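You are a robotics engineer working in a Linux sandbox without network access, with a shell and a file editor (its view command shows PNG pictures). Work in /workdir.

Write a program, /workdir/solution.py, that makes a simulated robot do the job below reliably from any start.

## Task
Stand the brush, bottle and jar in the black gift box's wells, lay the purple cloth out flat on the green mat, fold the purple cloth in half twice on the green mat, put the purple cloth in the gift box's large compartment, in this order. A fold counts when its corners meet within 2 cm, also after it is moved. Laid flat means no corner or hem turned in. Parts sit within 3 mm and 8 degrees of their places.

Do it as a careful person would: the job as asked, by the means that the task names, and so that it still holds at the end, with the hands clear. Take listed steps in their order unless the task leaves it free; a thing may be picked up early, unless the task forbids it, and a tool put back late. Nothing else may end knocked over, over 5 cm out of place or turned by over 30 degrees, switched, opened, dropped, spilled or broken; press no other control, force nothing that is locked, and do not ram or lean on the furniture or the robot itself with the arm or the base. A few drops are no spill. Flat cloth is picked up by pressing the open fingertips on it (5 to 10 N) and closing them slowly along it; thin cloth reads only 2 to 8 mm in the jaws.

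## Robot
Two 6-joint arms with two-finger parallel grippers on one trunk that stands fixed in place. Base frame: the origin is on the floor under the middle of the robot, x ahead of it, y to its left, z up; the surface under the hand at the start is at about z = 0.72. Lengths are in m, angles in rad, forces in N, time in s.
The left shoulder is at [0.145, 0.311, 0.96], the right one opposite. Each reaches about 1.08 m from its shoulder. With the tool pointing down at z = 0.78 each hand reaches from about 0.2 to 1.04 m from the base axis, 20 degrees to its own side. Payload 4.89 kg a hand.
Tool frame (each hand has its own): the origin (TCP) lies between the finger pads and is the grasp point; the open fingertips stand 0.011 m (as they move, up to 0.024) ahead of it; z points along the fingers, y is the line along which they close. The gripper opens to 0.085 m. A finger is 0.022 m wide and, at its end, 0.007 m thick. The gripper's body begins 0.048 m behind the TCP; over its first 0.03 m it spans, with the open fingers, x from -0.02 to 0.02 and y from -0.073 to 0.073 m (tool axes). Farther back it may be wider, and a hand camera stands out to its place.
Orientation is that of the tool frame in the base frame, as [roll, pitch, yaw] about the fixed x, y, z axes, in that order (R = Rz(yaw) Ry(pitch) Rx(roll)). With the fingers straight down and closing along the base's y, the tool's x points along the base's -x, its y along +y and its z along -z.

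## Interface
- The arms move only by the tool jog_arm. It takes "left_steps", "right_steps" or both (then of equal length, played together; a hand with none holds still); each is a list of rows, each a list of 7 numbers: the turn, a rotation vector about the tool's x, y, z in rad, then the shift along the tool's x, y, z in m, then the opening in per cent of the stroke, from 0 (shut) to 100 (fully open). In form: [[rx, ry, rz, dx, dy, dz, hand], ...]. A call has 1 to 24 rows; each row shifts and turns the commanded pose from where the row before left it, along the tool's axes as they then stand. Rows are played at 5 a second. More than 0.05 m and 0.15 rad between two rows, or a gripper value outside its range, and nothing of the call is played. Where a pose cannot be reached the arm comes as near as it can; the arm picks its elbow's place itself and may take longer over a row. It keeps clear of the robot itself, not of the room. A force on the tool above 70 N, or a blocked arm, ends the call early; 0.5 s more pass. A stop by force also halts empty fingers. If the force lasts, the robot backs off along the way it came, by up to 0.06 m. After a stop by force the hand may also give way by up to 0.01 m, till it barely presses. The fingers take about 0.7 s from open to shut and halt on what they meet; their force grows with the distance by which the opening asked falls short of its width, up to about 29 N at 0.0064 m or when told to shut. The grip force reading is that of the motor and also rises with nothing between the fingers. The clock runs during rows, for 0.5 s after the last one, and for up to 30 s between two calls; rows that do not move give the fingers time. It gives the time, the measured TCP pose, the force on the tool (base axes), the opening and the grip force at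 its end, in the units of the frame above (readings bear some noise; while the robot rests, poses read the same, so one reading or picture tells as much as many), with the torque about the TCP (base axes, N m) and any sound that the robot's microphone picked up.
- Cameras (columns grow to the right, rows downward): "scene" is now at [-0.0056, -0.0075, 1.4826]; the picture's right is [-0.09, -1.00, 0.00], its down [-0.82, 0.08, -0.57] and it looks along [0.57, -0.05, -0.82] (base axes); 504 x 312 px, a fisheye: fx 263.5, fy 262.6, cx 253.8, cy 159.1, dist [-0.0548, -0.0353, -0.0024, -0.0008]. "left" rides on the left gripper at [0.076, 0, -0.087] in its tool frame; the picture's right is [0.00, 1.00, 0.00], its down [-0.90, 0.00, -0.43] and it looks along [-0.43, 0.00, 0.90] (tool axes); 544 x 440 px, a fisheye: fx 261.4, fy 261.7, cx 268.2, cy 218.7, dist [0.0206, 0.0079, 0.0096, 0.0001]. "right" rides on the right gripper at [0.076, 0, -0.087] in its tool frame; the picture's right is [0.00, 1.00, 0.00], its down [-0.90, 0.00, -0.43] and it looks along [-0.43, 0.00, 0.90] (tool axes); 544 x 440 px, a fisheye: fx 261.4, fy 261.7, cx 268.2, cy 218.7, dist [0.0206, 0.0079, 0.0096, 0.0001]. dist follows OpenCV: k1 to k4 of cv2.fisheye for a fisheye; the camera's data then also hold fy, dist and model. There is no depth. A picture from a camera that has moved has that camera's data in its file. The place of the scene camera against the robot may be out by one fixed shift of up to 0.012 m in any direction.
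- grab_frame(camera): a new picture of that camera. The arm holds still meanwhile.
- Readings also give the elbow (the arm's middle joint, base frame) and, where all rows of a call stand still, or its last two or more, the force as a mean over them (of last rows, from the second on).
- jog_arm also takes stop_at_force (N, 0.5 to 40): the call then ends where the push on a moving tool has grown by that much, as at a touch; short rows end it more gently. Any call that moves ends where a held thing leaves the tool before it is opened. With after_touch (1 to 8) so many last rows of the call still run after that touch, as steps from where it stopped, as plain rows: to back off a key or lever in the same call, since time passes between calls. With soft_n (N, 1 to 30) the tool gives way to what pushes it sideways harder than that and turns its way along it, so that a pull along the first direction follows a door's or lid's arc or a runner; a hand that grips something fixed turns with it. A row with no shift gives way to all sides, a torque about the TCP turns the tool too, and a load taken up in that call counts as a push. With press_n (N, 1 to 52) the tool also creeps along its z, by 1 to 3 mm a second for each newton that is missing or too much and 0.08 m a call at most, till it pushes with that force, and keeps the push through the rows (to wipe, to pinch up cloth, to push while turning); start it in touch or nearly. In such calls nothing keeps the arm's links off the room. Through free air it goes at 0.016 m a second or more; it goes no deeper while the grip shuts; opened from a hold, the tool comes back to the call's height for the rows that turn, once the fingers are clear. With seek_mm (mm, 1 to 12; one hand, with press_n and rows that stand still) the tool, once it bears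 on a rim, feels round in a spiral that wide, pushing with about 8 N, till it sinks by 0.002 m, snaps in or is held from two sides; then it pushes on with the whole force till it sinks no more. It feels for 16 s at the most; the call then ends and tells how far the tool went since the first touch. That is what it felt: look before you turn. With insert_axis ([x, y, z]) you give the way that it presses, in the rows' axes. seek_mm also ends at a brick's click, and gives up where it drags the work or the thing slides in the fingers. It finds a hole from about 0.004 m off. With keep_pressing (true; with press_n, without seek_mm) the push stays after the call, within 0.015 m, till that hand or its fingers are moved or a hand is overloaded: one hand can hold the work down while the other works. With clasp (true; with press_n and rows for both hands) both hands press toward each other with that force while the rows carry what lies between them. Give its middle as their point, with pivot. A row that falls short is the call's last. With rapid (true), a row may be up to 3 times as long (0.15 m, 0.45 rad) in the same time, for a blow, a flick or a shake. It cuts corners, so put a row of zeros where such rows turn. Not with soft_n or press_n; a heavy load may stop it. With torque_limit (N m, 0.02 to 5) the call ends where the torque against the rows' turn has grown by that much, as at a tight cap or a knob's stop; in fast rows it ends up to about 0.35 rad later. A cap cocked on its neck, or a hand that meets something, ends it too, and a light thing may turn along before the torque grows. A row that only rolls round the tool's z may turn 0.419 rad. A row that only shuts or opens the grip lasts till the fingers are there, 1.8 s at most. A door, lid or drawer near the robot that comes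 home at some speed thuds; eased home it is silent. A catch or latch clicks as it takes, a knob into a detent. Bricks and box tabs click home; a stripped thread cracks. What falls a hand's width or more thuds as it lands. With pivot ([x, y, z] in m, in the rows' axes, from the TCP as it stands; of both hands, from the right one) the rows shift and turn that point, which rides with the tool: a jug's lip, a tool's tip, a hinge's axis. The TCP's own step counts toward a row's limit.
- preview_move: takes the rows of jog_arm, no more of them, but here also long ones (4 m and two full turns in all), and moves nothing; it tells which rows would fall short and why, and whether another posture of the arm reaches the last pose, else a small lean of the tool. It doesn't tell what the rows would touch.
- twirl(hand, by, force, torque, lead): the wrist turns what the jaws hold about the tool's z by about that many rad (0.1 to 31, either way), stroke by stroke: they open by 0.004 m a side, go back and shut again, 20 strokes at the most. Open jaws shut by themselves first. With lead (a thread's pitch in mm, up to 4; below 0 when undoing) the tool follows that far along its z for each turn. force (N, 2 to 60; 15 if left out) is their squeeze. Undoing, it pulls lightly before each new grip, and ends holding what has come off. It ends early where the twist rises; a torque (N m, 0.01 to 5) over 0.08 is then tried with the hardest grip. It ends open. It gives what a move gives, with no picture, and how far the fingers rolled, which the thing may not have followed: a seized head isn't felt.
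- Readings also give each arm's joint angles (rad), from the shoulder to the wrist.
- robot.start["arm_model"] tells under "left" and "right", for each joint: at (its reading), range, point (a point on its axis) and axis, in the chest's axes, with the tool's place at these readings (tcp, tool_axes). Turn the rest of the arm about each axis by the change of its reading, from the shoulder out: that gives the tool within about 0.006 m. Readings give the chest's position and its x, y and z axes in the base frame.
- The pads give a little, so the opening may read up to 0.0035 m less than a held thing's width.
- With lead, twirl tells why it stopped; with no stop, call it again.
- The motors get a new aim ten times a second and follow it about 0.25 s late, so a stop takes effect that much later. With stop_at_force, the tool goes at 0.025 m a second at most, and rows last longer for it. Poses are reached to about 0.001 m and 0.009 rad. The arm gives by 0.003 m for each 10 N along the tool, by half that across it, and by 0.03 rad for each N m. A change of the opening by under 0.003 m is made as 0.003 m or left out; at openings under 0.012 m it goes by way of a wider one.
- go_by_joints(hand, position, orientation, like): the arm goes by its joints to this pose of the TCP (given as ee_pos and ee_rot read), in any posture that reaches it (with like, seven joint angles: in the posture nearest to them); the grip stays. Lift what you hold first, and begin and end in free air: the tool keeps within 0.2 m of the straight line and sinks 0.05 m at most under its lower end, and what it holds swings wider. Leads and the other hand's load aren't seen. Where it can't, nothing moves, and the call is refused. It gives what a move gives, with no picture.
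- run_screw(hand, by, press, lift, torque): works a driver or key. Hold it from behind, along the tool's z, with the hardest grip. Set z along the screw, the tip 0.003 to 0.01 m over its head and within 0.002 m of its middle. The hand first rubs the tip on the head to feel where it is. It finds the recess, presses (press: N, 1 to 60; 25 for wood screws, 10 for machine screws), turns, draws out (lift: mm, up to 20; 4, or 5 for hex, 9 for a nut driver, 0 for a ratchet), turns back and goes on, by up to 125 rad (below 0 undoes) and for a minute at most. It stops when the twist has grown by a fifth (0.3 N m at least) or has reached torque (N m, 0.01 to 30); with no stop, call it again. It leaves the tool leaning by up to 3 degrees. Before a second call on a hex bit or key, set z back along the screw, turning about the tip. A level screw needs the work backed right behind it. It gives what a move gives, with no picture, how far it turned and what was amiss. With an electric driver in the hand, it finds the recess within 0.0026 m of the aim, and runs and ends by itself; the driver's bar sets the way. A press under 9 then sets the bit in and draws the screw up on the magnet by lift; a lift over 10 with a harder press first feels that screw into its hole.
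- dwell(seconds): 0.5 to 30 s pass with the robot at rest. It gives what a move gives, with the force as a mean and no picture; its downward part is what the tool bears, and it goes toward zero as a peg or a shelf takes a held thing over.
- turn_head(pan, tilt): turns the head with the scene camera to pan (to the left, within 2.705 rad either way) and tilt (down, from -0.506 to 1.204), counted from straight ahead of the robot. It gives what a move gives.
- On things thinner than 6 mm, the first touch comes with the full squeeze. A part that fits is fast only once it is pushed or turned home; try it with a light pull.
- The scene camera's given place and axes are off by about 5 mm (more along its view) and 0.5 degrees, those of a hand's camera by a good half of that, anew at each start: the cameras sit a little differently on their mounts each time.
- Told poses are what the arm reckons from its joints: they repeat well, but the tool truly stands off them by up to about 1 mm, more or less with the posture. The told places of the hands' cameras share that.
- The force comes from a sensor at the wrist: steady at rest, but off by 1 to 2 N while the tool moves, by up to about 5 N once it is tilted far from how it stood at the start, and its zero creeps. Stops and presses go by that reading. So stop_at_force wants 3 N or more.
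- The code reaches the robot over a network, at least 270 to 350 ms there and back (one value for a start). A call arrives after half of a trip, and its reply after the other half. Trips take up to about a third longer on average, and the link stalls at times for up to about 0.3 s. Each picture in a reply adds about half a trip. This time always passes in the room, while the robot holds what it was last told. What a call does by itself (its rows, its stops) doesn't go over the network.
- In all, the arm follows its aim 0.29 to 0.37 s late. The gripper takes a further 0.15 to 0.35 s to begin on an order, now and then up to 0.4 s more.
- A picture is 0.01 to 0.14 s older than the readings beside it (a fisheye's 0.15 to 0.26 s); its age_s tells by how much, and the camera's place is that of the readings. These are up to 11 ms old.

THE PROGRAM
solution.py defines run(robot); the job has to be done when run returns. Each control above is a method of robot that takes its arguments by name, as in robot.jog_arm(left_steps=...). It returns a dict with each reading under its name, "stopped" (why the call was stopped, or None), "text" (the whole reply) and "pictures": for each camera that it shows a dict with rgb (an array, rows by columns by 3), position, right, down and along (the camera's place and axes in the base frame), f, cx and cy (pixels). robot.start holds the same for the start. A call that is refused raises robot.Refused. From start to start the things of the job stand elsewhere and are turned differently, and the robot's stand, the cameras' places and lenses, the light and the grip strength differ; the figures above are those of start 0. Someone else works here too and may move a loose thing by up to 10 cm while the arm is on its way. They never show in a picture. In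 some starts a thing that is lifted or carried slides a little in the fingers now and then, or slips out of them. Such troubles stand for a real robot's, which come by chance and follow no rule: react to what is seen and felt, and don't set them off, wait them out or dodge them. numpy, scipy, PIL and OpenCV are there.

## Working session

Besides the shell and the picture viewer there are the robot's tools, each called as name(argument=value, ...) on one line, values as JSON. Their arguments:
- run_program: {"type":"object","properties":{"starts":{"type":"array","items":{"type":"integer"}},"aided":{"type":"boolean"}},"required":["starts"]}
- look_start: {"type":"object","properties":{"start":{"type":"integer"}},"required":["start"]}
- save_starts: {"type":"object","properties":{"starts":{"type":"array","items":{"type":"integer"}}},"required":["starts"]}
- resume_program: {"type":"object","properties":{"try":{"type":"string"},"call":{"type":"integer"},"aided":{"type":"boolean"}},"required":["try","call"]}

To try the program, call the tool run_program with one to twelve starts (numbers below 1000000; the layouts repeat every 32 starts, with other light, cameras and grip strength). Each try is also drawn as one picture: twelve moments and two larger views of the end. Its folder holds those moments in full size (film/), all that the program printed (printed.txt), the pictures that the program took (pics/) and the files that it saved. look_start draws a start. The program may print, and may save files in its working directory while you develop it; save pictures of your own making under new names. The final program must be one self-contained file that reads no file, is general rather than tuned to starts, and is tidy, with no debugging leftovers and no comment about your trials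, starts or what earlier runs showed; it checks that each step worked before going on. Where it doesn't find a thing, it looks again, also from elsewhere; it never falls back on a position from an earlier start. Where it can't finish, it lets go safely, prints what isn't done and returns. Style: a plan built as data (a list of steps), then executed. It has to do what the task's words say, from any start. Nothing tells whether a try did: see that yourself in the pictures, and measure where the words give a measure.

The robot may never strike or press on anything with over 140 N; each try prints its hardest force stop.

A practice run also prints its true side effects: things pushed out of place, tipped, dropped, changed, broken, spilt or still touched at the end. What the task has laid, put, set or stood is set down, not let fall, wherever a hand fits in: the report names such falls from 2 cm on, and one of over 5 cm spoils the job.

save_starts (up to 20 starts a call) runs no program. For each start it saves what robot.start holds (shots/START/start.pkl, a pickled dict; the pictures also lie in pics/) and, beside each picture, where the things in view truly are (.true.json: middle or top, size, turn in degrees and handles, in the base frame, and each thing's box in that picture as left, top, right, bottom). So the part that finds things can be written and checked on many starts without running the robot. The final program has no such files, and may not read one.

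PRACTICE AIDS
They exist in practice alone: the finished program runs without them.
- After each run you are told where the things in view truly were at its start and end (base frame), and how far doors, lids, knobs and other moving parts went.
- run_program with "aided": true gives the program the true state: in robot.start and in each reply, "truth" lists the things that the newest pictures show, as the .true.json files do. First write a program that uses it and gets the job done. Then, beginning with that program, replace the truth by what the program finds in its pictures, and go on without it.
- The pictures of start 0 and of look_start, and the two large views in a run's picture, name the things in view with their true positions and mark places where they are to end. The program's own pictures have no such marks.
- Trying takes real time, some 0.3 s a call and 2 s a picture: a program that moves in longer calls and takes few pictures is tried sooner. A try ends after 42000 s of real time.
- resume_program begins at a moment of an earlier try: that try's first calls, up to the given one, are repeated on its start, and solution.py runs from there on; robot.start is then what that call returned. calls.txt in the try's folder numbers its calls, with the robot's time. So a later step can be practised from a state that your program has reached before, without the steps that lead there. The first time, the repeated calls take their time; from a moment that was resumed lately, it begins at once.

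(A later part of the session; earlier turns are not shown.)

```bash
cd /workdir; cat dev/fold.py dev/plan.py dev/e19.py
```

```text
# ---------------------------------------------------------------- folding and stowing the cloth

class Spoilt(Trouble):
    """The cloth is out of shape, and has to be laid out afresh."""


# A hand has the packet's spine, `hang` from its hems and `aside` of its middle; it is turned so, and tipped by `tip` besides.
Hold = namedtuple("Hold", "hand hang aside turn tip")

# The fingers lead the packet one way to `finish`, on a floor so far above the table; they are turned so, and end tipped by `tip`.
Laying = namedtuple("Laying", "cost lead finish floor turn tip")


class Folder:
    """Folds the flat cloth twice and puts it in the box.

    Lifted by a ridge on the line of the fold, the cloth hangs doubled, and is laid down so. The fingers are
    tipped back as they lay it, for the cloth keeps a sharp bend.
    """

    def __init__(self, hands):
        self.hands, self.room, self.arms = hands, hands.room, hands.arms
        self.folds = []          # the sides of the cloth on which its folds lie
        self.hang = 0.132        # how far the cloth reaches from the fingers that hold its fold
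        self.tip = 0.0           # how far the fingers were tipped as they laid the last fold
        self.outline = None

    def second_fold_cost(self, middle, line):
        """How awkward it is to pinch the cloth, folded once, at both ends of a line; allowing for it to lie a little further off."""
        pinches = [Pinch(middle + 0.012 * unit(middle) + side * 0.05 * line, leftward(line), 0.05) for side in (1, -1)]
        left, right = sorted(pinches, key=lambda pinch: -pinch.place @ leftward(unit(middle)))
        return np.clip(self.hands.best_poses(dict(left=left, right=right))[0] - 0.65, 0, 9)

    def stowing_cost(self, middle, spine, tip):
        """How awkward it is to take the cloth, folded twice, by its spine."""
        ways = self.hands.pinch_poses(self.room.box_hand, Pinch(middle + 0.07 * spine, -spine, 0.04, tip=tip), 0.0, np.zeros(2))
        return min((cost for cost, _ in ways), default=3.0)

    def warping(self, places, height, turns, lead, tip):
        """How ill the arms can hold a ridge over these places, turned and tipped so."""
        turns = {hand: tipped(turn, lead, tip) for hand, turn in turns.items()}
        leg = {hand: self.hands.leaning(hand, xy, height, turns[hand], line=lead) for hand, xy in places.items()}
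        leans = [q[4:] - turns[hand][1:] for hand, q in leg.items()]
        return sum(4 * abs(lean @ leftward(lead)) + 1.5 * max(lean @ lead, 0) for lean in leans) + self.hands.awkward(leg, leftward(lead))

    def best_laying(self, places, turns, width, run, most, sequel):
        """Where the hands are to end as they lay the held cloth down, the way to lead it, their tip, and its middle's place.

        `sequel` tells how well that suits the step that follows.
        """
        room, options, best = self.room, [], (np.inf,)
        between, obstacles = np.mean(list(places.values()), 0), room.obstacles()
        for side, *offset in itertools.product((1, -1), np.linspace(-0.132, 0.132, 12), np.linspace(-0.14, 0.14, 11)):
            lead, spot = side * leftward(unit(places["left"] - between)), room.spot(*offset)
            inside = room.within_mat(spot + [a * SIDE / 4 * lead + b * width / 2 * leftward(lead) for a in (1, -1) for b in (1, -1)])
            free = free_from(obstacles, spot - lead * run / 2, lead, (SIDE / 4 + 0.02 + run / 2, width / 2))
            cost = 25 * max(0.03 - inside, 0) + 200 * max(0.012 - inside, 0) + 40 * max(0.03 - free, 0) + 0.5 * length(spot - room.HANDY * room.out)
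            options += [(cost + 1.5 * (most - tip), lead, tip, spot) for tip in {most, most / 2, 0.0}]
        for cost, lead, tip, spot in sorted(options, key=lambda each: each[0]):
            ends = {hand: xy + spot + lead * (self.hang - SIDE / 4) - between for hand, xy in places.items()}
            for weight, back, height, share in ((0.8, 0.0, 0.003, 1), (0.7, self.hang + run + 0.02, self.hang + 0.03, 0), (0.4, -0.05, 0.03, 1)):
                if cost < best[0] - 0.05:
                    cost += weight * self.warping({hand: xy - back * lead for hand, xy in ends.items()}, height, turns, lead, share * tip)
            cost += sequel(spot, lead, tip) if cost < best[0] - 0.05 else 0.0
            if cost < best[0] - 0.05:
                best = (cost, ends, lead, tip, spot)
        DBG.log("     laying", round(best[0], 2), "lead", best[2], "tip", best[3], "at", best[4])  # dbg
        return best[1:]

    def hem_reaches(self, hand):
        """How far the cloth is seen to reach to either side of the ridge that the hands hold."""
        view, here = self.arms.look(hand), self.hands.fingertips(hand)[:2]
        inward, steps = unit(self.hands.fingertips(OTHER[hand])[:2] - here), np.arange(0.09, 0.175, 0.001)
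        lines = here + np.arange(0, 0.045, 0.005)[:, None, None] * inward
        reaches = []
        for side in (1, -1):
            points = at_height(lines + side * steps[:, None] * leftward(inward), TABLE + 0.004)
            shown = view.shows(points)[:, 25:60].all(1)
            if shown.any():
                reaches.append(steps[0] + 0.001 * np.median((view.sample(purpleness(view), points) > 0).sum(1)[shown]))
        return reaches

    def fold_pinches(self, first, second, insets, opening):
        """Pinches near both ends of a line across the cloth."""
        line = unit(second - first)
        return self.hands.easiest([Pinch(place, leftward(line), opening) for place in (first + insets[0] * line, second - insets[1] * line)])

    def take_fold(self, outline, pinches, how, thickness, slack):
        """Pinch up a ridge on the line of the fold; see that it is thick enough, and that as much cloth lies to either side of it."""
        hands = self.hands
        DBG.log("     take fold", pinches["left"].opening, tuple(how), round(hands.best_poses(pinches)[0], 2))  # dbg
        hands.pinch(pinches, outline, how=how)
        reaches = np.array([reach for hand in HANDS for reach in self.hem_reaches(hand)] or [self.hang])
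        DBG.rel("pinched", self.arms, HANDS, pinches["left"].inward, True); DBG.log("     reaches", (reaches * 1000).round())  # dbg
        askew, thin = np.ptp(reaches) > slack or not 0.105 < reaches.mean() < 0.148, min(map(self.arms.opening, HANDS)) < thickness
        if askew or thin:
            hands.unpinch({hand: pinch.inward for hand, pinch in pinches.items()}, 0.06, 0.0)
            raise Trouble("the fingers caught only the upper layer") if thin else Spoilt("the fingers did not catch the line of the fold")
        self.hang = reaches.mean() - 0.002

    def lay_doubled(self, width, run, low, most, sequel):
        """Lift the cloth by the ridge that the hands hold, and lay it on the mat with that fold ahead.

        Its hems are first drawn along for `run`, which takes the slack out of the lower layer.
        """
        arms, hands, hang = self.arms, self.hands, self.hang
        places, turns = {hand: hands.fingertips(hand)[:2] for hand in HANDS}, {hand: arms.pose(hand)[3:] for hand in HANDS}
        ends, lead, tip, hands.seen_at = self.best_laying(places, turns, width, run, most, sequel)
        low = max(0.002, low - 0.007 * np.sin(tip))
        path = [(hang + run + 0.02, hang + 0.03), (hang + run, hang), (hang + 0.55 * run, hang - 0.009, 0.2 * tip),
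                (hang + 0.05 * run, hang - 0.02, 0.5 * tip), (0.65 * hang, 0.55 * hang, 0.9 * tip), (0.043, 0.03, tip),
                (0.022, low + 0.002, tip), (0.0, low, tip)]
        lifted, legs = hands.legs(places, turns, lead, [(0.0, hang + 0.03)], line=lead), hands.legs(ends, turns, lead, path, line=lead)
        hands.carry(lifted + legs[:1], step=0.025, rest=3)
        DBG.rel("hanging", arms, HANDS, lead, True)  # dbg
        hands.carry(legs[1:], step=0.025)
        DBG.rel("carried", arms, HANDS, lead, True); DBG.log("       lean", [(arms.pose(hand)[4:] @ np.c_[lead, leftward(lead)]).round(2) for hand in HANDS], [hands.fingertips(hand).round(4) for hand in HANDS])  # dbg
        self.folds, self.tip = self.folds + [lead], tip

    def look_folded(self, z=TABLE):
        count = len(self.folds)
        self.outline = self.hands.find(0.32 - 0.06 * count, turns=(-1.2, 1.2), z=z + 0.0025 * count)
        DBG.state("folded%d" % count, self.room, self.outline, 0.23 - 0.05 * count); DBG.folded(count, self.folds[-1])  # dbg

    def sizes(self):
        """The folded cloth's size across its last fold and along it."""
        return np.array([length(np.subtract(*self.outline.halving(way))) for way in (self.folds[-1], leftward(self.folds[-1]))])

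    def look_at_half(self):
        """See that the halves of the cloth, folded once, lie on each other."""
        self.look_folded()
        across, along = self.sizes()
        if not (0.135 < across < 0.162 and 0.275 < along < 0.31):
            raise Spoilt("the first fold is askew")

    def untidiness(self):
        """How far the layers of the cloth, folded twice, are seen to be out of line."""
        return max(self.outline.gaps.max(), *np.abs(self.sizes() - 0.1445))

    def expect_tidy(self, within):
        DBG.log("     untidy", round(self.untidiness(), 4), within)  # dbg
        if V["lenient"] and self.untidiness() < 0.03: return  # dbg
        if self.untidiness() > within:
            raise Spoilt("the corners of the purple cloth do not meet")

    def fold_once(self, attempt):
        """Fold the cloth so that its less even corners come to lie underneath, where the next fold hems them in."""
        room, hands = self.room, self.hands
        self.folds, outline = [], hands.find()
        DBG.state("flat", room, outline, 0.18)  # dbg
        if outline.flaw() > (0.013 if attempt else 0.024) or room.within_mat(outline.points) < 0:
            raise Spoilt("the purple cloth no longer lies flat on the mat")
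        uneven = outline.gaps + 0.8 * hands.corner_heights(outline)

        def sequel(middle, lead, tip):
            return self.second_fold_cost(middle, lead) + 60 * (uneven[outline.outward @ lead < 0].max() - uneven.min())
        options = [self.fold_pinches(*outline.halving(way), (0.02, 0.02), 0.046) for way in (room.out, room.left)]
        self.take_fold(outline, options[hands.best_poses(options[0])[1] is None], Nip(7, 0.026, 0.0045 / (1 + attempt)), 0.0, 0.014)
        self.lay_doubled(SIDE, 0.09, 0.004, 0.68, sequel)
        hands.let_go(HANDS, 0.014, 0.04 * self.folds[0], 0.003)
        self.look_at_half()

    def fold_again(self, attempt):
        hands = self.hands
        if len(self.folds) != 1:
            raise Spoilt("the second fold was broken off")
        if attempt:
            self.look_at_half()
        opening, how = (0.054, Nip(12, 0.032, 0.005)) if attempt else (0.046, Nip(12, 0.026, 0.0065))
        if not attempt: opening, how = V["fold2"][0], Nip(*V["fold2"][1:])  # dbg
        (hems, spine), ends = self.outline.halving(self.folds[0]), sorted(self.outline.corners, key=lambda corner: corner @ self.folds[0])[2:]
        along = unit(ends[1] - ends[0])
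        pinches = self.fold_pinches(hems + along * ((spine - hems) @ along), spine, (0.026, 0.02), opening)
        self.take_fold(self.outline, pinches, how, 0.003 if attempt < 2 else 0.0, 0.03)
        self.lay_doubled(SIDE / 2, 0.125, 0.006, 0.6, self.stowing_cost)
        hands.let_go(HANDS, 0.02, 0.004 * self.folds[1])
        self.look_folded()
        self.expect_tidy(0.025)
        DBG.closeup("fold2", hands, self.outline.middle - 0.05 * sum(self.folds), 0.07)  # dbg

    def take_spine(self, hand, attempt):
        """Take the packet by its spine, the outer finger sliding under it; after a failure, further in."""
        arms, hands = self.arms, self.hands
        if attempt:
            self.look_folded()
            self.expect_tidy(0.025)
        hems, edge = self.outline.halving(self.folds[1])
        spine = self.folds[1] = unit(edge - hems)
        inset, opening, tip, how = [(0.003, 0.04, self.tip, Nip(0, 0.0, 0.002)), (0.012, 0.05, self.tip, Nip(0, 0.0, 0.002)),
                                    (0.025, 0.04, 0.11, Nip(5))][min(attempt, 2)]
        place = hems + (np.clip(length(edge - hems), 0.144, 0.155) - inset) * spine
        hands.pinch({hand: Pinch(place, -spine, opening, opening / 2, 0.0, tip)}, self.outline, how=how)
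        DBG.rel("pinched3", arms, [hand], spine, True)  # dbg
        if arms.opening(hand) < 0.0027 and not attempt:
            hands.carry([{hand: shifted(arms.pose(hand), z=-0.012)}])
            hands.let_go([hand], 0.02)
            raise Trouble("the fingers caught only the outer layer of the purple cloth")
        offset, held = hands.fingertips(hand)[:2] - hems, tipped(arms.pose(hand)[3:], spine, -tip)
        return Hold(hand, offset @ spine, offset @ leftward(spine), held, tip)

    def laying(self, hold, middle, floor, lead, margin, most):
        """The least awkward way to lay the packet with its hems `margin` behind `middle`, and how awkward that is."""
        arms, hands, hand, obstacles, options = self.arms, self.hands, hold.hand, self.room.obstacles(), []
        turn = bearing(lead) - bearing(self.folds[1])
        finish = middle + (hold.hang - margin) * lead + hold.aside * leftward(lead)
        held = np.append(arms.unwound(hand, pose(finish, TABLE, hold.turn[0] + turn))[3], turned(UP * turn)[:2, :2] @ hold.turn[1:])
        first = hands.reaching(hand, finish - 0.18 * lead, 0.16, held, line=lead)
        for tip in np.linspace(0, most, 4):
            last = hands.leaning(hand, finish, floor + 0.005, tipped(held, lead, tip), line=lead)
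            free = min(arms.clear_of(hand, shifted(last, z=z), opening, obstacles) for opening, z in ((0.0, 0.0), (0.02, 0.002)))
            askew = [abs((q[4:] - held[1:]) @ leftward(lead)) for q in (first, last)]
            cost = length(first[4:]) + 2 * askew[0] + 3 * askew[1] + max(last[4:] @ lead, -most) + 0.01 * tip + 10 * margin \
                + 0.2 * abs(held[0] - hold.turn[0]) + 2 * max(arms.twist(hand, last) - 2.5, 0) + 200 * max(0.004 - free, 0)
            options.append(Laying(cost, lead, finish, floor, held, tip))
        return min(options, key=lambda laying: laying.cost)

    def lay_packet(self, hold, laying, path):
        """Let the packet hang, and lay it down along a path of (way still to go, height, share of the tip)."""
        arms, hands, hand, hang, lead = self.arms, self.hands, hold.hand, hold.hang, laying.lead
        DBG.log("     stowing", hand, np.round([laying.cost, laying.tip, hang], 3), lead)  # dbg
        lifted = hands.legs({hand: hands.fingertips(hand)[:2]}, {hand: hold.turn}, self.folds[1],
                            [(0.3 * hang, 0.7 * hang, 0.3 * hold.tip), (0.5 * hang, hang + 0.02), (0.5 * hang, path[0][1])])
        low = 0.007 * (1 - np.sin(laying.tip))
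        path = [(back, laying.floor + height, share * laying.tip) for back, height, share in path + [(0.018, low + 0.005, 1.0), (0.0, low, 1.0)]]
        legs = hands.legs({hand: laying.finish}, {hand: laying.turn}, lead, path, line=lead)
        self.folds = [turned(UP * (bearing(lead) - bearing(self.folds[1])))[:2, :2] @ fold for fold in self.folds]
        try:
            hands.carry(lifted + legs[:1], step=0.025, rest=2)
            DBG.rel("hanging3", arms, [hand], lead, True)  # dbg
            hands.draw_out(legs[1:])
        except Trouble as trouble:
            raise Spoilt(trouble) from None
        DBG.rel("carried3", arms, [hand], lead, True)  # dbg
        hands.seen_at, self.tip = laying.finish - 0.06 * lead, laying.tip
        hands.let_go([hand], max(arms.opening(hand) + 0.011, 0.014), 0.002 * lead, 0.002)
        self.look_folded(TABLE + laying.floor)

    def even_up(self, attempt):
        """Let the packet hang by its spine, which draws its layers level, and lay it on the mat again."""
        for _ in range(2):
            hold = self.take_spine(self.room.handiest(self.outline.middle), attempt)
            laying, hang = self.laying(hold, self.outline.middle, 0.0, self.folds[1], SIDE / 4, 0.6), hold.hang
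            self.lay_packet(hold, laying, [(hang + 0.145, hang + 0.04, 0.0), (hang + 0.145, hang + 0.025, 0.0), (hang + 0.125, hang, 0.0),
                                           (hang + 0.07, hang - 0.009, 0.2), (hang + 0.006, hang - 0.02, 0.5), (0.65 * hang, 0.55 * hang, 0.9),
                                           (0.043, 0.03, 1.0)])
            DBG.closeup("settled", self.hands, self.outline.middle - 0.05 * sum(self.folds), 0.07)  # dbg
            self.expect_tidy(0.025)
            if self.untidiness() < 0.009:
                break
        self.expect_tidy(0.0135)
        if not self.room.within_mat(self.outline.points) > 0:
            raise Spoilt("the folded cloth does not lie on the mat")

    def stow(self, attempt):
        room = self.room
        hand = min(HANDS, key=lambda hand: max(self.arms.stretch(hand, pose(xy, TABLE + 0.05)) for xy in (room.box.place, self.outline.middle)))
        room.find_box(hand)
        hold, home = self.take_spine(hand, attempt), room.box(COMPARTMENT)
        leads = [heading(bearing(room.box.axes[:, 0]) + quarter * np.pi / 2) for quarter in (-1, 0, 1)]
        laying = min((self.laying(hold, home[:2], home[2] - TABLE, lead, margin, 0.45) for lead in leads for margin in (0.069, 0.078)),
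                     key=lambda laying: laying.cost)
        hang = hold.hang
        self.lay_packet(hold, laying, [(hang + 0.056, hang + 0.11, 0.0), (hang + 0.056, hang + 0.025, 0.0), (hang + 0.011, hang, 0.3),
                                       (hang - 0.024, 0.75 * hang, 0.7), (0.048, 0.032, 1.0)])
        DBG.log("off lead/left", ((self.outline.middle - home[:2]) @ np.c_[laying.lead, leftward(laying.lead)] * 1000).round()); DBG.closeup("stowed", self.hands, self.outline.middle - 0.04 * sum(self.folds), 0.125)  # dbg
        self.expect_tidy(0.0135)
        if np.abs((room.box.inverse()(at_height(self.outline.points, home[2])) - COMPARTMENT)[:, :2]).max() > 0.1:
            raise Spoilt("the purple cloth does not lie wholly in the compartment")

# ---------------------------------------------------------------- the plan

# `action` is told how often it has just failed. `put_down` frees the hands after a failure.
Step = namedtuple("Step", "aim action tries put_down")

LAY_OUT = "lay the purple cloth out flat on the green mat"


def make_plan(room):
    fitter, hands = Fitter(room), Pincher(room)
    spreader, folder = Spreader(hands), Folder(hands)
    DBG.folder = folder  # dbg
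    return [
        Step("find the green mat and the gift box", room.survey, 4, fitter.put_down),
        Step("calibrate the hands' cameras", room.calibrate, 4, fitter.put_down),
        *(Step(f"stand the {part.name} in its well", functools.partial(fitter.stand, part), 10, fitter.put_down) for part in PARTS),
        Step(LAY_OUT, spreader.lay_flat, 2, spreader.put_down),
        Step("fold the purple cloth in half", folder.fold_once, 4, spreader.put_down),
        Step("fold the purple cloth in half again", folder.fold_again, 4, spreader.put_down),
        Step("even up the layers of the purple cloth", folder.even_up, 4, spreader.put_down),
        Step("put the purple cloth in the large compartment", folder.stow, 4, spreader.put_down),
        Step("see that the parts still stand in their wells", fitter.review, 4, fitter.put_down),
    ]


def carry_out(plan, room):
    """Take the steps in order, going back to laying the cloth out when it is spoilt; returns the aims that were not reached."""
    aims, index, attempt, setbacks = [step.aim for step in plan], 0, 0, 0
    while index < len(plan):
        step = plan[index]
        try:
            DBG.log("STEP", step.aim, attempt, "real", round(time.time() - DBG.t0))  # dbg
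            if step.aim == LAY_OUT: V["cap"] = min(V["cap"], DBG.now() + V["budget"])  # dbg
            step.action(attempt)
            index, attempt = index + 1, 0
        except Trouble as trouble:
            print(f"{step.aim}: {trouble}")
            DBG.log("TROUBLE", trouble)  # dbg
            with contextlib.suppress(Trouble):
                step.put_down()
            if isinstance(trouble, Stuck):
                room.park()
            attempt += 1
            if isinstance(trouble, Spoilt) and setbacks < 6:
                index, attempt, setbacks = aims.index(LAY_OUT), 0, setbacks + 1
            elif attempt == step.tries and step.aim.startswith("stand"): index, attempt = index + 1, 0  # dbg
            elif isinstance(trouble, Spoilt) or attempt == step.tries:
                break
    return aims[index:]


def run(robot):
    room = Workplace(robot)
    DBG.arms = room.arms; DBG.note(robot.start)  # dbg
    undone = carry_out(make_plan(room), room)
    room.park()
    print("Not done: " + "; ".join(undone) if undone else "Done.")

ORDER = [96, 97, 99, 100, 103, 106, 108, 112, 114, 115, 121, 127]
K = ORDER.index(START) if START in ORDER else 0


def variant(k):
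    nip = [(0.048, 12, 0.024, 0.006), (0.044, 12, 0.028, 0.0069)][k % 2]
    return {"budget": 800, "cap": 1e9, "lenient": True, "settle": True, "fold2": nip, "iron": [-0.012, -0.012, -0.006][k % 3]}


V = variant(K)


def run(robot):
    DBG.log(V)
    try:
        room = Workplace(robot)
        DBG.arms = room.arms; DBG.note(robot.start)
        DBG.log("undone", carry_out(make_plan(room), room))
        room.park()
    except (Trouble, SystemExit) as t:
        DBG.log('END', t)
    except Exception:
        DBG.log(traceback.format_exc()); print('crash')
    DBG.log('real', time.time() - DBG.t0)
```

```bash
cd /workdir; cat dev/sheet.py dev/dbg.py; cat dev/mk.sh t/sub.py
```

```text
# ---------------------------------------------------------------- seeing the cloth

SIDE = 0.287                 # the cloth's edge

Tip = namedtuple("Tip", "place angle inward")


def purpleness(view):
    red, blue, _ = view.tints()
    return np.minimum(red + blue - 0.36, 2 * np.minimum(red + 0.03, blue - 0.15))


class Outline:
    """The cloth's outline from above, anticlockwise in even steps."""

    STEP = 0.002

    def __init__(self, points, cut_off):
        closed = np.vstack([points, points[:1]])
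        run = np.append(0, np.cumsum(np.linalg.norm(np.diff(closed, axis=0), axis=1)))
        self.points = np.stack([np.interp(np.arange(0, run[-1], self.STEP), run, column) for column in closed.T], 1)
        shape = (self.points * 1000).astype(np.float32)
        if cv2.contourArea(shape, oriented=True) < 0:
            self.points = self.points[::-1]
        moments = cv2.moments(shape)
        self.share = moments["m00"] * 1e-6 / SIDE ** 2
        self.centre = np.array([moments["m10"], moments["m01"]]) / moments["m00"] / 1000
        self.cut_off = cut_off
        self.corners = self._fitted_corners()
        self.sides = np.linalg.norm(np.roll(self.corners, -1, 0) - self.corners, axis=1)
        self.middle = self.corners.mean(0)
        self.outward = np.array([unit(corner - self.middle) for corner in self.corners])
        self.points_out = self.points[(self.points @ self.outward.T).argmax(0)]
        self.gaps = ((self.corners - self.points_out) * self.outward).sum(1)
        self.blunt = np.array([self.bluntness(point, way) for point, way in zip(self.points_out, self.outward)])
        self.faults = np.maximum(self.gaps, self.blunt)

    def bluntness(self, tip, outward):
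        """How much wider than a true corner the outline is at a tip, as where the corner is turned in."""
        near = self.points[np.linalg.norm(self.points - tip, axis=1) < 0.06]
        reach = near @ outward
        return np.ptp(near[reach > reach.max() - 0.003] @ leftward(outward)) - 0.011

    def _fitted_corners(self):
        """Where straight lines through the middle parts of the four sides meet."""
        rough, lines = rectangle_round(self.points), []
        for start, end in zip(rough, np.roll(rough, -1, 0)):
            way, span = unit(end - start), length(end - start)
            along, inward = (self.points - start) @ way, (self.points - start) @ leftward(way)
            on_side = (np.abs(along / span - 0.5) < 0.36) & (inward < 0.03)
            if on_side.sum() < 12:
                return rough
            slope, offset = np.polyfit(along[on_side], inward[on_side], 1)
            normal = leftward(way) - np.clip(slope, -0.3, 0.3) * way
            lines.append((normal, normal @ start + offset))
        return np.array([np.linalg.solve([a[0], b[0]], [a[1], b[1]]) for a, b in zip(lines[-1:] + lines, lines)])

    def halving(self, way):
        """The middles of the two sides that `way` crosses, the second further that way."""
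        middles = (self.corners + np.roll(self.corners, 1, 0)) / 2
        index = np.argmax([unit(each - self.middle) @ way for each in middles])
        return middles[index - 2], middles[index]

    def warp(self):
        """By how much the outline, but for its corners, falls short of the open cloth's: along a hem or by being askew."""
        diagonals = np.linalg.norm(self.corners[:2] - self.corners[2:], axis=1)
        return max(SIDE + 0.005 - self.sides.min(), np.ptp(diagonals) / 2 - 0.008)

    def flaw(self):
        return max(self.faults.max(), self.warp())

    def squarish(self):
        return self.share > 0.9 and self.warp() < 0.025

    def beside(self, tip, toward, distance):
        """The edge so far from a tip toward another place, and the way along it."""
        index = np.linalg.norm(self.points - tip, axis=1).argmin()
        steps = np.array([distance - 0.02, distance, distance + 0.02]) / self.STEP
        before, edge, after = min((self.points[(index + (side * steps).astype(int)) % len(self.points)] for side in (1, -1)),
                                  key=lambda points: length(points[2] - toward))
        return edge, unit(after - before)

    def depth(self, points):
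        """How far inside the outline each point lies."""
        shape = (self.points * 1000).astype(np.float32)
        return np.array([cv2.pointPolygonTest(shape, tuple(point * 1000), True) for point in points]) / 1000

    def bends(self):
        """Every point of the outline, with the angle that it makes there."""
        ahead, behind = (np.arctan2(*(np.roll(self.points, shift, 0) - self.points).T[::-1]) for shift in (-12, 12))
        angles = (behind - ahead) % (2 * np.pi)
        return list(map(Tip, self.points, angles, heading(ahead + angles / 2).T))

    def tips(self, bluntest=2.4):
        """The places where the outline comes to a point."""
        bends = self.bends()
        angles = np.array([bend.angle for bend in bends])
        sharpest = ndimage.minimum_filter1d(angles, 18, mode="wrap")
        return [bends[i] for i in np.flatnonzero((angles == sharpest) & (angles < max(bluntest, angles.min() + 0.01)))]

    def shoulders(self, grip):
        """Where cloth that trails from `grip` stands out most to either side of its tail, the wider side first."""
        rays = self.points - grip
        reach = np.linalg.norm(rays, axis=1)
        spread = (reach > 0.65 * reach.max()) * np.arctan2(rays @ leftward(rays[reach.argmax()]), rays @ rays[reach.argmax()])
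        return [self.bends()[i] for i in sorted((spread.argmax(), spread.argmin()), key=lambda i: -abs(spread[i]))]

    def hems(self):
        """Pairs of tips that may be the two ends of one hem, each with how much speaks against that."""
        found = []
        for first, second in itertools.permutations(self.tips(2.5), 2):
            way, span = unit(second.place - first.place), length(second.place - first.place)
            if not 0.72 * SIDE < span < 1.08 * SIDE or leftward(way) @ (self.centre - first.place) < 0:
                continue
            bulge = np.abs(self.depth(np.linspace(first.place, second.place, 12))).max()
            inward = [unit(leftward(way) + way), unit(leftward(way) - way)]
            skew = sum(abs(wrap(bearing(tip.inward) - bearing(ideal))) + 0.5 * abs(tip.angle - 1.65)
                       for tip, ideal in zip((first, second), inward))
            ends = [Tip(tip.place, tip.angle, unit(tip.inward + ideal)) for tip, ideal in zip((first, second), inward)]
            blunt = sum(np.clip(self.bluntness(end.place, -ideal) - 0.004, 0, 0.02) for end, ideal in zip(ends, inward)) * (self.share > 0.7)
            found.append((skew + 25 * bulge + 30 * max(0.0, 0.96 * SIDE - span) + 60 * blunt, ends))
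        return found


def cloth_outline(views, near, half=0.4, cell=0.0015, z=TABLE + 0.002):
    """The outline that all the views agree on, or None where they show no cloth."""
    chart = Chart(near, half, cell, z)
    score = np.min([np.where(view.shows(chart.points), view.sample(purpleness(view), chart.points), np.inf) for view in views], 0)
    unseen = np.isinf(score)
    mask = ndimage.binary_opening(ndimage.binary_closing((score > 0) & ~unseen, iterations=2))
    for points, area in chart.patches(mask)[:1]:
        if area > 0.003:
            columns, rows = chart.cells(points).round().astype(int).T
            cut_off = ndimage.binary_dilation(unseen, iterations=3, border_value=1)[rows, columns].any()
            return Outline(ndimage.gaussian_filter1d(points, 1.0, axis=0, mode="wrap"), bool(cut_off))
    return None

import time, os, pickle, traceback
class _Dbg:
    def __init__(self):
        self.f = open('log.txt', 'w'); self.n = 0; self.arms = None; self.truth = {}; self.t0 = time.time(); self.views = 0
        os.makedirs('d', exist_ok=True)
    def now(self):
        return self.arms.readings['t'] if self.arms else 0
    def log(self, *a):
        with np.printoptions(precision=4, suppress=True, linewidth=200):
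            print('%6.1f' % self.now(), *a, file=self.f, flush=True)
    def note(self, r):
        for t in r.get('truth') or []:
            self.truth[t['name']] = t
    def saw(self, arms, cam, view):
        self.arms = arms; self.note(arms.readings); self.views += 1
        view.id = self.views; view.cam = cam; self.last = view
        pickle.dump(dict(view={k: v for k, v in view.__dict__.items()}, truth=dict(self.truth), readings={k: v for k, v in arms.readings.items() if k not in ('pictures', 'truth', 'text', 'arm_model')}), open('d/v%03d.pkl' % self.views, 'wb'))
    def corners(self):
        t = self.truth.get('purple cloth')
        return None if t is None else np.array(t['own_corners'])
    def cloth(self, tag):
        t = self.truth.get('purple cloth')
        if t:
            c = np.array(t['own_corners'])
            self.log(tag, 'TRUE open', t['lies_open'], 'top', t['top_z'], 'sides', np.linalg.norm(c - np.roll(c, -1, 0), axis=1).round(3), t['own_corners'], {k: v for k, v in t.items() if k not in ('name','centre','corners','own_corners','lies_open','top_z','box')})
    def pic(self, tag, view, centre, half=0.27, marks=(), outline=None, z=0.722, size=360):
        ch = Chart(centre, half, 2 * half / size, z)
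        im = view.sample(view.rgb, ch.points).copy()
        P = lambda p: tuple(int(round(x)) for x in ch.cells(p[:2]))
        if outline is not None:
            for p in outline[::3]: cv2.circle(im, P(p), 0, (255, 255, 255), -1)
        c = self.corners()
        if c is not None:
            for p in c: cv2.circle(im, P(p), 4, (255, 255, 0), 1)
        for p in marks: cv2.drawMarker(im, P(p), (255, 0, 0), cv2.MARKER_CROSS, 9, 1)
        im = np.ascontiguousarray(im.transpose(1, 0, 2)[::-1, ::-1])
        self.save(tag, im)
    def save(self, tag, im):
        self.n += 1
        cv2.imwrite('d/%03d_%s.png' % (self.n, tag), im[..., ::-1])
    NAMES = {'brush': 'velvet brush', 'bottle': 'cleaner bottle', 'jar': 'stylus gel jar'}
    def box(self, box, share):
        t = self.truth.get('black gift box')
        self.log('box', round(share, 2), t and ((box.place - t['centre'] + UP * 0.015) * 1000).round(1), t and round(np.degrees(wrap(bearing(box.axes[:, 0]) - np.radians(t['yaw']))), 1), 'tilt', round(np.degrees(box.tilt()), 1))
    def part(self, tag, part, frame, overlap):
        t = self.truth.get(self.NAMES[part.name])
        self.log(tag, part.name, round(overlap, 2), frame and t and ((frame(UP * part.height / 2) - t['centre']) * 1000).round(1), frame and round(np.degrees(frame.tilt())), t and t['tilt'])
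    def inhand(self, tag, fitter, part, hand, held):
        v = fitter.arms.look(hand); t = self.truth.get(self.NAMES[part.name]); tool = fitter.arms.frame(hand)
        want = tool * held.inverse(); f, o = part_closely(part, [v], want, (3, 1.5, 0.8)); m = UP * part.height / 2
        self.log('  inhand', tag, 'v', v.id, 'true', t and ((t['centre'] - want(m)) @ tool.axes * 1000).round(1), t and t['tilt'], 'seen', ((f(m) - want(m)) @ tool.axes * 1000).round(1), round(o, 2), 'open', fitter.arms.opening(hand))
        self.save(tag + part.name, v.rgb[100:380, 130:410])
    def seat(self, part):
        t, b = self.truth.get(self.NAMES[part.name]), self.truth.get('black gift box')
        if t and b:
            self.log('  TRUE seat', part.name, ((np.array(t['centre']) - b['centre'] + UP * (0.015 - part.height / 2)) @ turned(UP * np.radians(b['yaw'])) * 1000).round(1), 'tilt', t['tilt'], 'box', b['centre'], b['yaw'])
    def state(self, tag, room, outline=None, half=0.22, marks=()):
        """true corners in the table's frame (out, to_box, height), mm"""
        t = self.truth.get('purple cloth')
        if t:
            c = np.array(t['own_corners']); r = np.c_[(c[:, :2] - room.mat) @ room.out, (c[:, :2] - room.mat) @ room.to_box, c[:, 2] - TABLE]
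            self.log(tag, 'v', self.views, 'open', t['lies_open'], 'top', round((t['top_z'] - TABLE) * 1000), 'sides', (np.linalg.norm(c - np.roll(c, -1, 0), axis=1) * 1000).round().astype(int), 'dg', (np.linalg.norm(c[:2] - c[2:], axis=1) * 1000).round().astype(int), (r * 1000).round().astype(int).tolist())
        if outline is not None:
            self.log('     seen', round(outline.share, 2), (outline.sides * 1000).round().astype(int), 'gaps', (outline.gaps * 1000).round().astype(int), (outline.faults * 1000).round().astype(int), 'flaw', round(outline.flaw() * 1000, 1))
            self.pic(tag, self.last, outline.centre, half, marks, None)
    def heights(self, outline, heights):
        c = self.corners()
        if c is None: return
        c = c[[np.linalg.norm(c[:, :2] - p, axis=1).argmin() for p in outline.corners]]
        self.log('     heights v', self.views, (heights * 1000).round(), 'true', ((c[:, 2] - TABLE) * 1000).round(), 'gaps', (outline.gaps * 1000).round(), 'true', (((outline.corners - c[:, :2]) * outline.outward).sum(1) * 1000).round())
    def held(self, tag, arms, hands, way, pic=False):
        """true corners against the fingertips (along way, leftward, up), mm"""
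        self.truth.pop('purple cloth', None); v = arms.look(hands[0])
        if self.corners() is None: arms.look('scene')
        c = self.corners()
        if c is None: return
        for h in hands:
            d = c - arms.frame(h)(UP * 0.024); near = np.argsort(np.linalg.norm(d, axis=1))[:2 if len(hands) == 2 else 4]
            self.log('    ', tag, h, 'opening', arms.opening(h), (np.c_[d[near, :2] @ way, d[near, :2] @ leftward(way), d[near, 2]] * 1000).round().astype(int).tolist())
        if pic: self.save(tag, v.rgb[60:400, 100:440])
    def rel(self, tag, arms, hands, way, pic=False):
        """all true corners against the middle of the fingertips (along way, leftward, up), mm"""
        self.truth.pop('purple cloth', None); v = arms.look(hands[0])
        if self.corners() is None: arms.look('scene')
        c = self.corners()
        if c is None: return
        d = c - np.mean([arms.frame(h)(UP * 0.024) for h in hands], 0)
        self.log('    ', tag, 'v', v.id, [arms.opening(h) for h in hands], (np.c_[d[:, :2] @ way, d[:, :2] @ leftward(way), d[:, 2]] * 1000).round().astype(int).tolist())
        if pic: self.save(tag, v.rgb[20:420, 40:504])
    first = 0.0; packet = False
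    def closeup(self, tag, hands, xy, height):
        hands.watch(hands.room.handiest(xy), xy, height, (-1.3, 1.3)); self.log('     closeup', tag, 'v', self.views)
    def folded(self, times, way):
        c = self.corners()
        if c is None: return 0.0
        R = np.c_[way, leftward(way)]
        if times == 1:
            pairs = min(([(0, 1), (3, 2)], [(0, 3), (1, 2)]), key=lambda ps: sum(length(c[a] - c[b]) for a, b in ps))
            self.log('FOLDED1', [(round(length(c[a] - c[b]) * 1000), (np.append((c[a] - c[b])[:2] @ R, (c[a] - c[b])[2]) * 1000).round().astype(int).tolist()) for a, b in pairs])
            return max(length(c[a] - c[b]) for a, b in pairs)
        else:
            self.log('FOLDED2', round(np.linalg.norm(c[:, None] - c, axis=2).max() * 1000), (np.c_[(c - c.mean(0))[:, :2] @ R, c[:, 2] - TABLE] * 1000).round().astype(int).tolist())
DBG = _Dbg()
START = int(os.getcwd().split('start')[-1]) if 'start' in os.getcwd() else 0

#!/bin/sh
cd /workdir && cat dev/core.py dev/dbg.py dev/things.py dev/sheet.py dev/arms.py dev/room.py dev/parts.py dev/pinch.py dev/cloth.py dev/fold.py dev/plan.py dev/$1.py > solution.py && python -m pyflakes solution.py 2>/dev/null | head; python -c "import ast;ast.parse(open('/workdir/solution.py').read())"
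def sub(path, old, new, count=1):
    s = open(path).read()
    assert s.count(old) >= 1, (path, old)
    open(path, 'w').write(s.replace(old, new, count))
def between(path, first, last, new):
    """replace from the start of `first` up to (not including) `last`"""
    s = open(path).read(); i = s.index(first); j = len(s) if last is None else s.index(last, i + 1)
    open(path, 'w').write(s[:i] + new + s[j:])
```

```bash
cd /workdir; cat dev/room.py; head -30 runs/024_start99/log.txt | cut -c1-220; ls runs/024_start99 runs/024_start99/pics | head -60
```

```text
# ---------------------------------------------------------------- the workplace

def free_from(obstacles, middle, way, half):
    """How far the obstacles keep from an oblong round `middle`, with its first side along `way`."""
    return (np.abs((obstacles[:, :2] - middle) @ np.transpose([way, leftward(way)])) - half).max(1).min()


class Workplace:
    """What is known of the table, and the ways of looking at it."""

    HIGH = TABLE + 0.38      # over everything on and beside the table
    LOW = TABLE + 0.14       # over everything on the box's board
    HANDY = 0.55             # how far ahead of the robot both hands work best
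    TABLE_END = 0.745        # from the mat's middle, past the box; tall furniture stands beyond

    def __init__(self, robot):
        self.arms = Arms(robot)
        self.mat = self.box = self.board = self.box_hand = None
        self.parts, self.filled = {}, set()
        self.dice = np.random.default_rng(0)

    @property
    def middle(self):
        """How far out from the mat's middle both hands work best."""
        return self.HANDY - self.mat @ self.out

    def spot(self, out, along):
        """The place so far out from the mat's middle, and so far along toward the box."""
        return self.mat + out * self.out + along * self.to_box

    def parking(self, hand):
        """Where a hand waits: high up before its shoulder, and well aside of the mat."""
        aside = self.arms.shoulder[hand][1]
        if self.box_hand:
            aside = max(aside, self.spot(self.middle, 0.5 if hand == self.box_hand else -0.45)[1], key=lambda y: y * aside)
        return pose((0.5, aside), self.HIGH + 0.08)

    def route(self, hand, q, aside):
        """A way to q over everything on the table; it rises and sinks so far `aside`, toward the arm's own side."""
        arms, now = self.arms, self.arms.pose(hand)
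        z = max(q[2], self.HIGH if length(now[:2] - q[:2]) > 0.33 or now[2] > self.HIGH else self.LOW)
        if not aside:
            return [arms.drawn_in(hand, arms.raised(hand, z)), arms.drawn_in(hand, shifted(q, z=z - q[2])), q]
        side = np.array([0.0, np.copysign(aside, arms.shoulder[hand][1])])
        ends = [shifted(each, z=max(self.LOW - each[2], 0.0)) for each in (now, q)]
        first, last = (shifted(each, side * (each[2] < self.HIGH)) for each in ends)
        over = [arms.drawn_in(hand, shifted(each, z=max(z - each[2], 0.0))) for each in (first, last)]
        return [ends[0], first, *over, last, ends[1], q]

    def best_routes(self, *choices):
        """The routes, to one of these choices of {hand: pose}, that keep the arms well apart with the least detour."""
        options = []
        for aside, poses in itertools.product((0.0, 0.12, 0.22), choices):
            routes = {hand: self.route(hand, q, aside) for hand, q in poses.items()}
            options.append((min(self.arms.least_gap(routes), 0.025) - 0.04 * aside, routes))
            if options[-1][0] > 0.02:
                break
        return max(options, key=lambda each: each[0])[1]

    def bring(self, poses, grip=None, staying=()):
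        """Take hands to their poses, clear of each other; park any other that is not `staying`."""
        arms, parked = self.arms, {hand: self.parking(hand) for hand in HANDS if hand not in staying}
        parkers = {hand: q for hand, q in parked.items() if hand not in poses and length(arms.pose(hand) - q) > 0.03}
        if parkers and poses and arms.least_gap({hand: self.route(hand, q, 0.0) for hand, q in {**poses, **parkers}.items()}) < 0.03:
            arms.move(self.best_routes(parkers, parked), rest=2)
            parkers = {}
        if poses or parkers:
            arms.move(self.best_routes({**poses, **parkers}), None if grip is None else dict.fromkeys(poses, grip), rest=2)

    def park(self):
        """Take both hands out of the way; one after the other where they hinder each other."""
        arms = self.arms
        try:
            return self.bring({})
        except Stuck:
            pass
        for aside in (0.22, 0.0, 0.12):
            for hand in sorted(HANDS, key=lambda hand: arms.place(hand)[0]):
                with contextlib.suppress(Trouble):
                    arms.move({hand: self.route(hand, self.parking(hand), aside)})

    def crowding(self, hand, q):
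        """How deep the arm would come into the room beside the table, or into the other arm's, with the hand at q."""
        points = self.arms.links(hand, q)
        beyond = (points[:, :2] - self.mat) @ self.to_box - self.TABLE_END + 0.08
        return max(0.0, np.minimum(beyond, self.HIGH - points[:, 2]).max(), 0.38 - length(q[:2] - self.arms.shoulder[OTHER[hand]][:2]))

    def handiest(self, xy):
        """The hand that works at xy with the least strain."""
        def strain(hand):
            q = pose(xy, TABLE + 0.05)
            return self.arms.stretch(hand, q) + 1.5 * self.crowding(hand, self.arms.within_reach(hand, q))
        return min(HANDS, key=strain)

    def views_of(self, hand, xy, z, turns):
        """Pictures with the hand above xy and its wrist turned several ways."""
        arms = self.arms
        ahead = arms.azimuth(hand, xy)
        turns = sorted(turns, reverse=bool(arms.pose(hand)[3] > ahead))
        views = []
        for turn in turns:
            self.bring({hand: pose(xy, z, ahead + turn)}, arms.grip[hand] if arms.squeeze(hand) > 3 else STROKE)
            views.append(arms.look(hand))
        return views

    def head_views(self, pans=(0.45, -0.45, 0.0), tilt=0.92):
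        self.park()
        views = []
        for pan in pans:
            self.arms.call("turn_head", pan=pan, tilt=tilt)
            views.append(self.arms.look("scene"))
        return views

    def survey(self, attempt):
        """Find the mat, the box and its board with the head's camera."""
        views = self.head_views(np.array([0.45, -0.45, 0.0]) * (1 + 0.5 * attempt), 0.92 + 0.15 * (-1) ** attempt * attempt)
        corners = mat_corners(views)
        if corners is None:
            raise Trouble("the green mat is not in sight")
        self.mat = corners.mean(0)
        score, self.box = max((box_roughly(view, self.mat, 0.6) for view in views), key=lambda found: found[0])
        if score < 0.5:
            raise Trouble("the gift box is not in sight")
        self.board = board_edge(views, self.box.place)
        ways = [unit(side) for side in corners - np.roll(corners, 1, 0)]
        self.to_box = max(ways, key=lambda way: way @ (self.box.place[:2] - self.mat))
        self.out = max(leftward(self.to_box), -leftward(self.to_box), key=lambda way: way[0])
        self.left = leftward(self.out)
        self.box_hand = "left" if self.to_box @ self.left > 0 else "right"
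        DBG.log("mat", self.mat, "out", self.out, "box", score, self.box.place)  # dbg

    def calibrate(self, attempt):
        """Measure how each hand's camera sits on its mount, and its colour cast, from views of the mat; then the mat."""
        arms, corrected = self.arms, []
        for hand in HANDS:
            offset = self.mat - arms.shoulder[hand][:2]
            centre = self.mat - unit(offset) * np.clip(length(offset) - 0.65, -0.06, 0.12)
            arms.mount[hand], arms.tinge[hand], views = np.zeros(6), (0.0, 0.0), []
            for turn, aside, height in ((-2.0, 0.07, 0.28), (0.0, -0.07, 0.28), (2.0, 0.07, 0.28), (2.2, -0.05, 0.14),
                                        (0.7, 0.06, 0.14), (-0.7, -0.06, 0.14), (-2.2, 0.0, 0.14)):
                xy = centre + aside * leftward(unit(offset))
                views += self.views_of(hand, xy, TABLE + height + 0.01 * attempt, [turn])
            error = mount_error(views, centre)
            DBG.log("mount", hand, error * 1000)  # dbg
            if length(error[:3]) > 0.016 or length(error[3:]) > 0.035:
                raise Trouble(f"the {hand} camera's views of the mat do not agree")
            arms.mount[hand], arms.tinge[hand] = error, colour_cast(views)
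            DBG.log("tinge", np.round(arms.tinge[hand], 2))  # dbg
            corrected += [view.remounted(error) for view in views[:3]]
        corners = mat_corners(corrected)
        if corners is not None and length(corners.mean(0) - self.mat) < 0.03:
            self.mat = corners.mean(0)

    def spot_box(self, hand, attempt):
        """Roughly where the box has gone, as seen from high above it or else by the head."""
        views = self.head_views() if attempt % 2 else self.views_of(hand, self.box.place[:2], self.HIGH, [0.75 * attempt])
        score, box = max((box_roughly(view, self.box.place, 0.17) for view in views), key=lambda found: found[0])
        DBG.log("spot box", score, box.place)  # dbg
        return box if score > 0.4 else self.box

    def find_box(self, hand):
        """Measure where the box stands now, looking wider for it if it has gone from its place."""
        guess = self.box
        for attempt in range(4):
            views = self.views_of(hand, guess((0.09, 0.0, 0.0))[:2], self.LOW + 0.01, (-1.57, 0.0, 1.57))
            box, share = box_nearby(views, guess, self.filled)
            DBG.box(box, share)  # dbg
            if share > 0.55 and length(box.place - guess.place) < 0.03:
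                for part in PARTS:
                    if part.well in self.filled:
                        self.parts[part.name] = box * self.box.inverse() * self.parts[part.name]
                self.box = box
                return views
            guess = box if share > 0.55 else self.spot_box(hand, attempt)
        raise Trouble("the gift box could not be measured")

    def find_part(self, part):
        """Find roughly where a part is, with ever wider looks."""
        known = self.parts.get(part.name)
        centre = self.box.place[:2] if known is None else known.place[:2]
        away = unit(centre - self.arms.shoulder[self.handiest(centre)][:2])
        for xy in (centre, centre + 0.15 * away, (centre + self.mat) / 2, centre - 0.15 * away):
            views = self.views_of(self.handiest(xy), xy, self.HIGH - 0.03, (-2.0, 0.0, 2.0))
            for each in PARTS:
                if each is part or each.name not in self.parts:
                    frame, overlap = spot_part(each, views, xy, 0.42)
                    DBG.part("spot", each, frame, overlap)  # dbg
                    if overlap > 0.45:
                        self.parts[each.name] = frame
                    elif each is part:
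                        self.parts.pop(part.name, None)
            if part.name in self.parts:
                return
        raise Trouble(f"the {part.name} is not in sight")

    def measure_part(self, part, hand):
        """Measure a part from close by; False if it is not near where it was last seen."""
        for _ in range(3):
            xy = self.parts[part.name](UP * part.height / 2)[:2]
            views = self.views_of(hand, xy, self.LOW, (-1.57, 0.0, 1.57))
            frame, overlap = spot_part(part, views, xy, 0.14)
            if overlap > 0.45:
                frame, overlap = part_closely(part, views, frame, (1.5, 0.8))
            DBG.part("measure", part, frame, overlap)  # dbg
            if overlap <= 0.45:
                return False
            self.parts[part.name] = frame
            if length(frame(UP * part.height / 2)[:2] - xy) < 0.025 and overlap > 0.58:
                return True
        return False

    def floor(self, xy):
        """How far above the table the fingertips would come to bear at xy."""
        inside = (np.abs(self.box.inverse()(at_height(xy, TABLE))[:2]) < BOX[:2] / 2).all()
        return self.box(COMPARTMENT)[2] - TABLE if inside else 0.0

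    def obstacles(self, but=None):
        """Points on the box, the parts and the board; for work on a part, without that part and the board."""
        rim = oblong(BOX[:2] - BOX_WALL, 0.004)[0]
        clouds = [self.box(at_height(rim, z)) for z in (BOX[2], BOX[2] - 0.012)] + [self.board] * (but is None)
        for part in PARTS:
            if part is not but and part.name in self.parts:
                points = np.vstack([piece.points for piece in part.pieces])
                if not part.round:
                    points = at_height(oblong((part.width, 0.1), 0.005)[0], part.height)
                clouds.append(self.parts[part.name](points))
        return np.vstack(clouds)

    def within_mat(self, points):
        """How far the points keep within the mat's edges."""
        return (MAT / 2 - np.abs((points - self.mat) @ np.transpose([self.out, self.to_box]))).min()
   0.0 {'budget': 800, 'cap': 1000000000.0, 'lenient': True, 'settle': True, 'fold2': (0.048, 12, 0.024, 0.006), 'iron': -0.006}
   0.0 STEP find the green mat and the gift box 0 real 0
  10.5 TROUBLE the green mat is not in sight
  10.5 STEP find the green mat and the gift box 1 real 31
  17.7 TROUBLE the green mat is not in sight
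  17.7 STEP find the green mat and the gift box 2 real 52
  25.6 TROUBLE the green mat is not in sight
  25.6 STEP find the green mat and the gift box 3 real 76
  34.1 mat [ 0.772 -0.302] out [ 1. -0.] box 0.718656599521637 [0.727 0.078 0.728]
  34.1 STEP calibrate the hands' cameras 0 real 101
  71.0 mount left [-2.0689 -1.1058  6.7486 -0.5605  0.7423  2.5248]
  71.0 tinge [-0.02 -0.03]
 110.1 mount right [ 0.7077  1.5832  0.9928 -1.8364 -3.7519 -3.0867]
 110.1 tinge [ 0.09 -0.09]
 110.1 STEP stand the brush in its well 0 real 324
 131.8 spot brush 0.96 [ 1.1  0.4 -0.1] 6 0
 131.8 spot bottle 0.6 [-1.3 21.6 -0.5] 90 90
 131.8 spot jar 0.91 [ 1.  -0.6 -1.1] 0 0
 148.2 measure brush 0.96 [ 0.  -0.   0.6] 1 0
 148.2 carry brush True 0.04 left [ 0.8942  0.0869  0.7638  0.3894 -0.0064 -0.0026] [ 0.6836  0.1685  0.7712  0.1047 -0.     -0.    ] 0.054000000000000006
 162.5 box 0.96 [ 0.2  0.3 -0. ] -0.3 tilt 0.0
 168.7 still there 0.98 [0.6372 0.529 ]
 175.4 down [ 0.318  -0.4948 -0.2715] [0.1, 0.2, 0.6]
 177.6 gripped 0.0339 31.9 [-0.1082 -0.5785  0.2707]
 182.5 box check 0.4430379746835443 [4.7159 0.521  0.    ]
 196.7 box 0.73 [ 0.2  0.3 -0. ] -0.3 tilt 0.0
 207.6 lowered [ 0.356  -0.2722  8.407 ] [0.0, -0.4, 0.2]
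 207.6   inhand stuck v 41 true [ 0.1 -0.4  0.4] 1 seen [-0.5 -0.7  0.2] 0.98 open 0.0339
 211.7 stopped stopped in row 3 (left hand): it sank and bears again, or is held from two sides; the commanded pose is now the measured one
 211.7 seek [0.356  0.8278 0.607 ] t: 211.7
runs/024_start99:
calls.txt
d
film
film.png
log.txt
pics
printed.txt
solution.py

runs/024_start99/pics:
000_left.json
000_left.png
000_right.json
000_right.png
000_scene.json
000_scene.png
004_scene.json
004_scene.png
006_scene.json
006_scene.png
008_scene.json
008_scene.png
010_scene.json
010_scene.png
012_scene.json
012_scene.png
014_scene.json
014_scene.png
016_scene.json
016_scene.png
018_scene.json
018_scene.png
020_scene.json
020_scene.png
022_scene.json
022_scene.png
024_scene.json
024_scene.png
026_scene.json
026_scene.png
030_left.json
030_left.png
033_left.json
033_left.png
036_left.json
036_left.png
038_left.json
038_left.png
041_left.json
041_left.png
043_left.json
043_left.png
046_left.json
046_left.png
050_right.json
050_right.png
053_right.json
053_right.png
056_right.json
```

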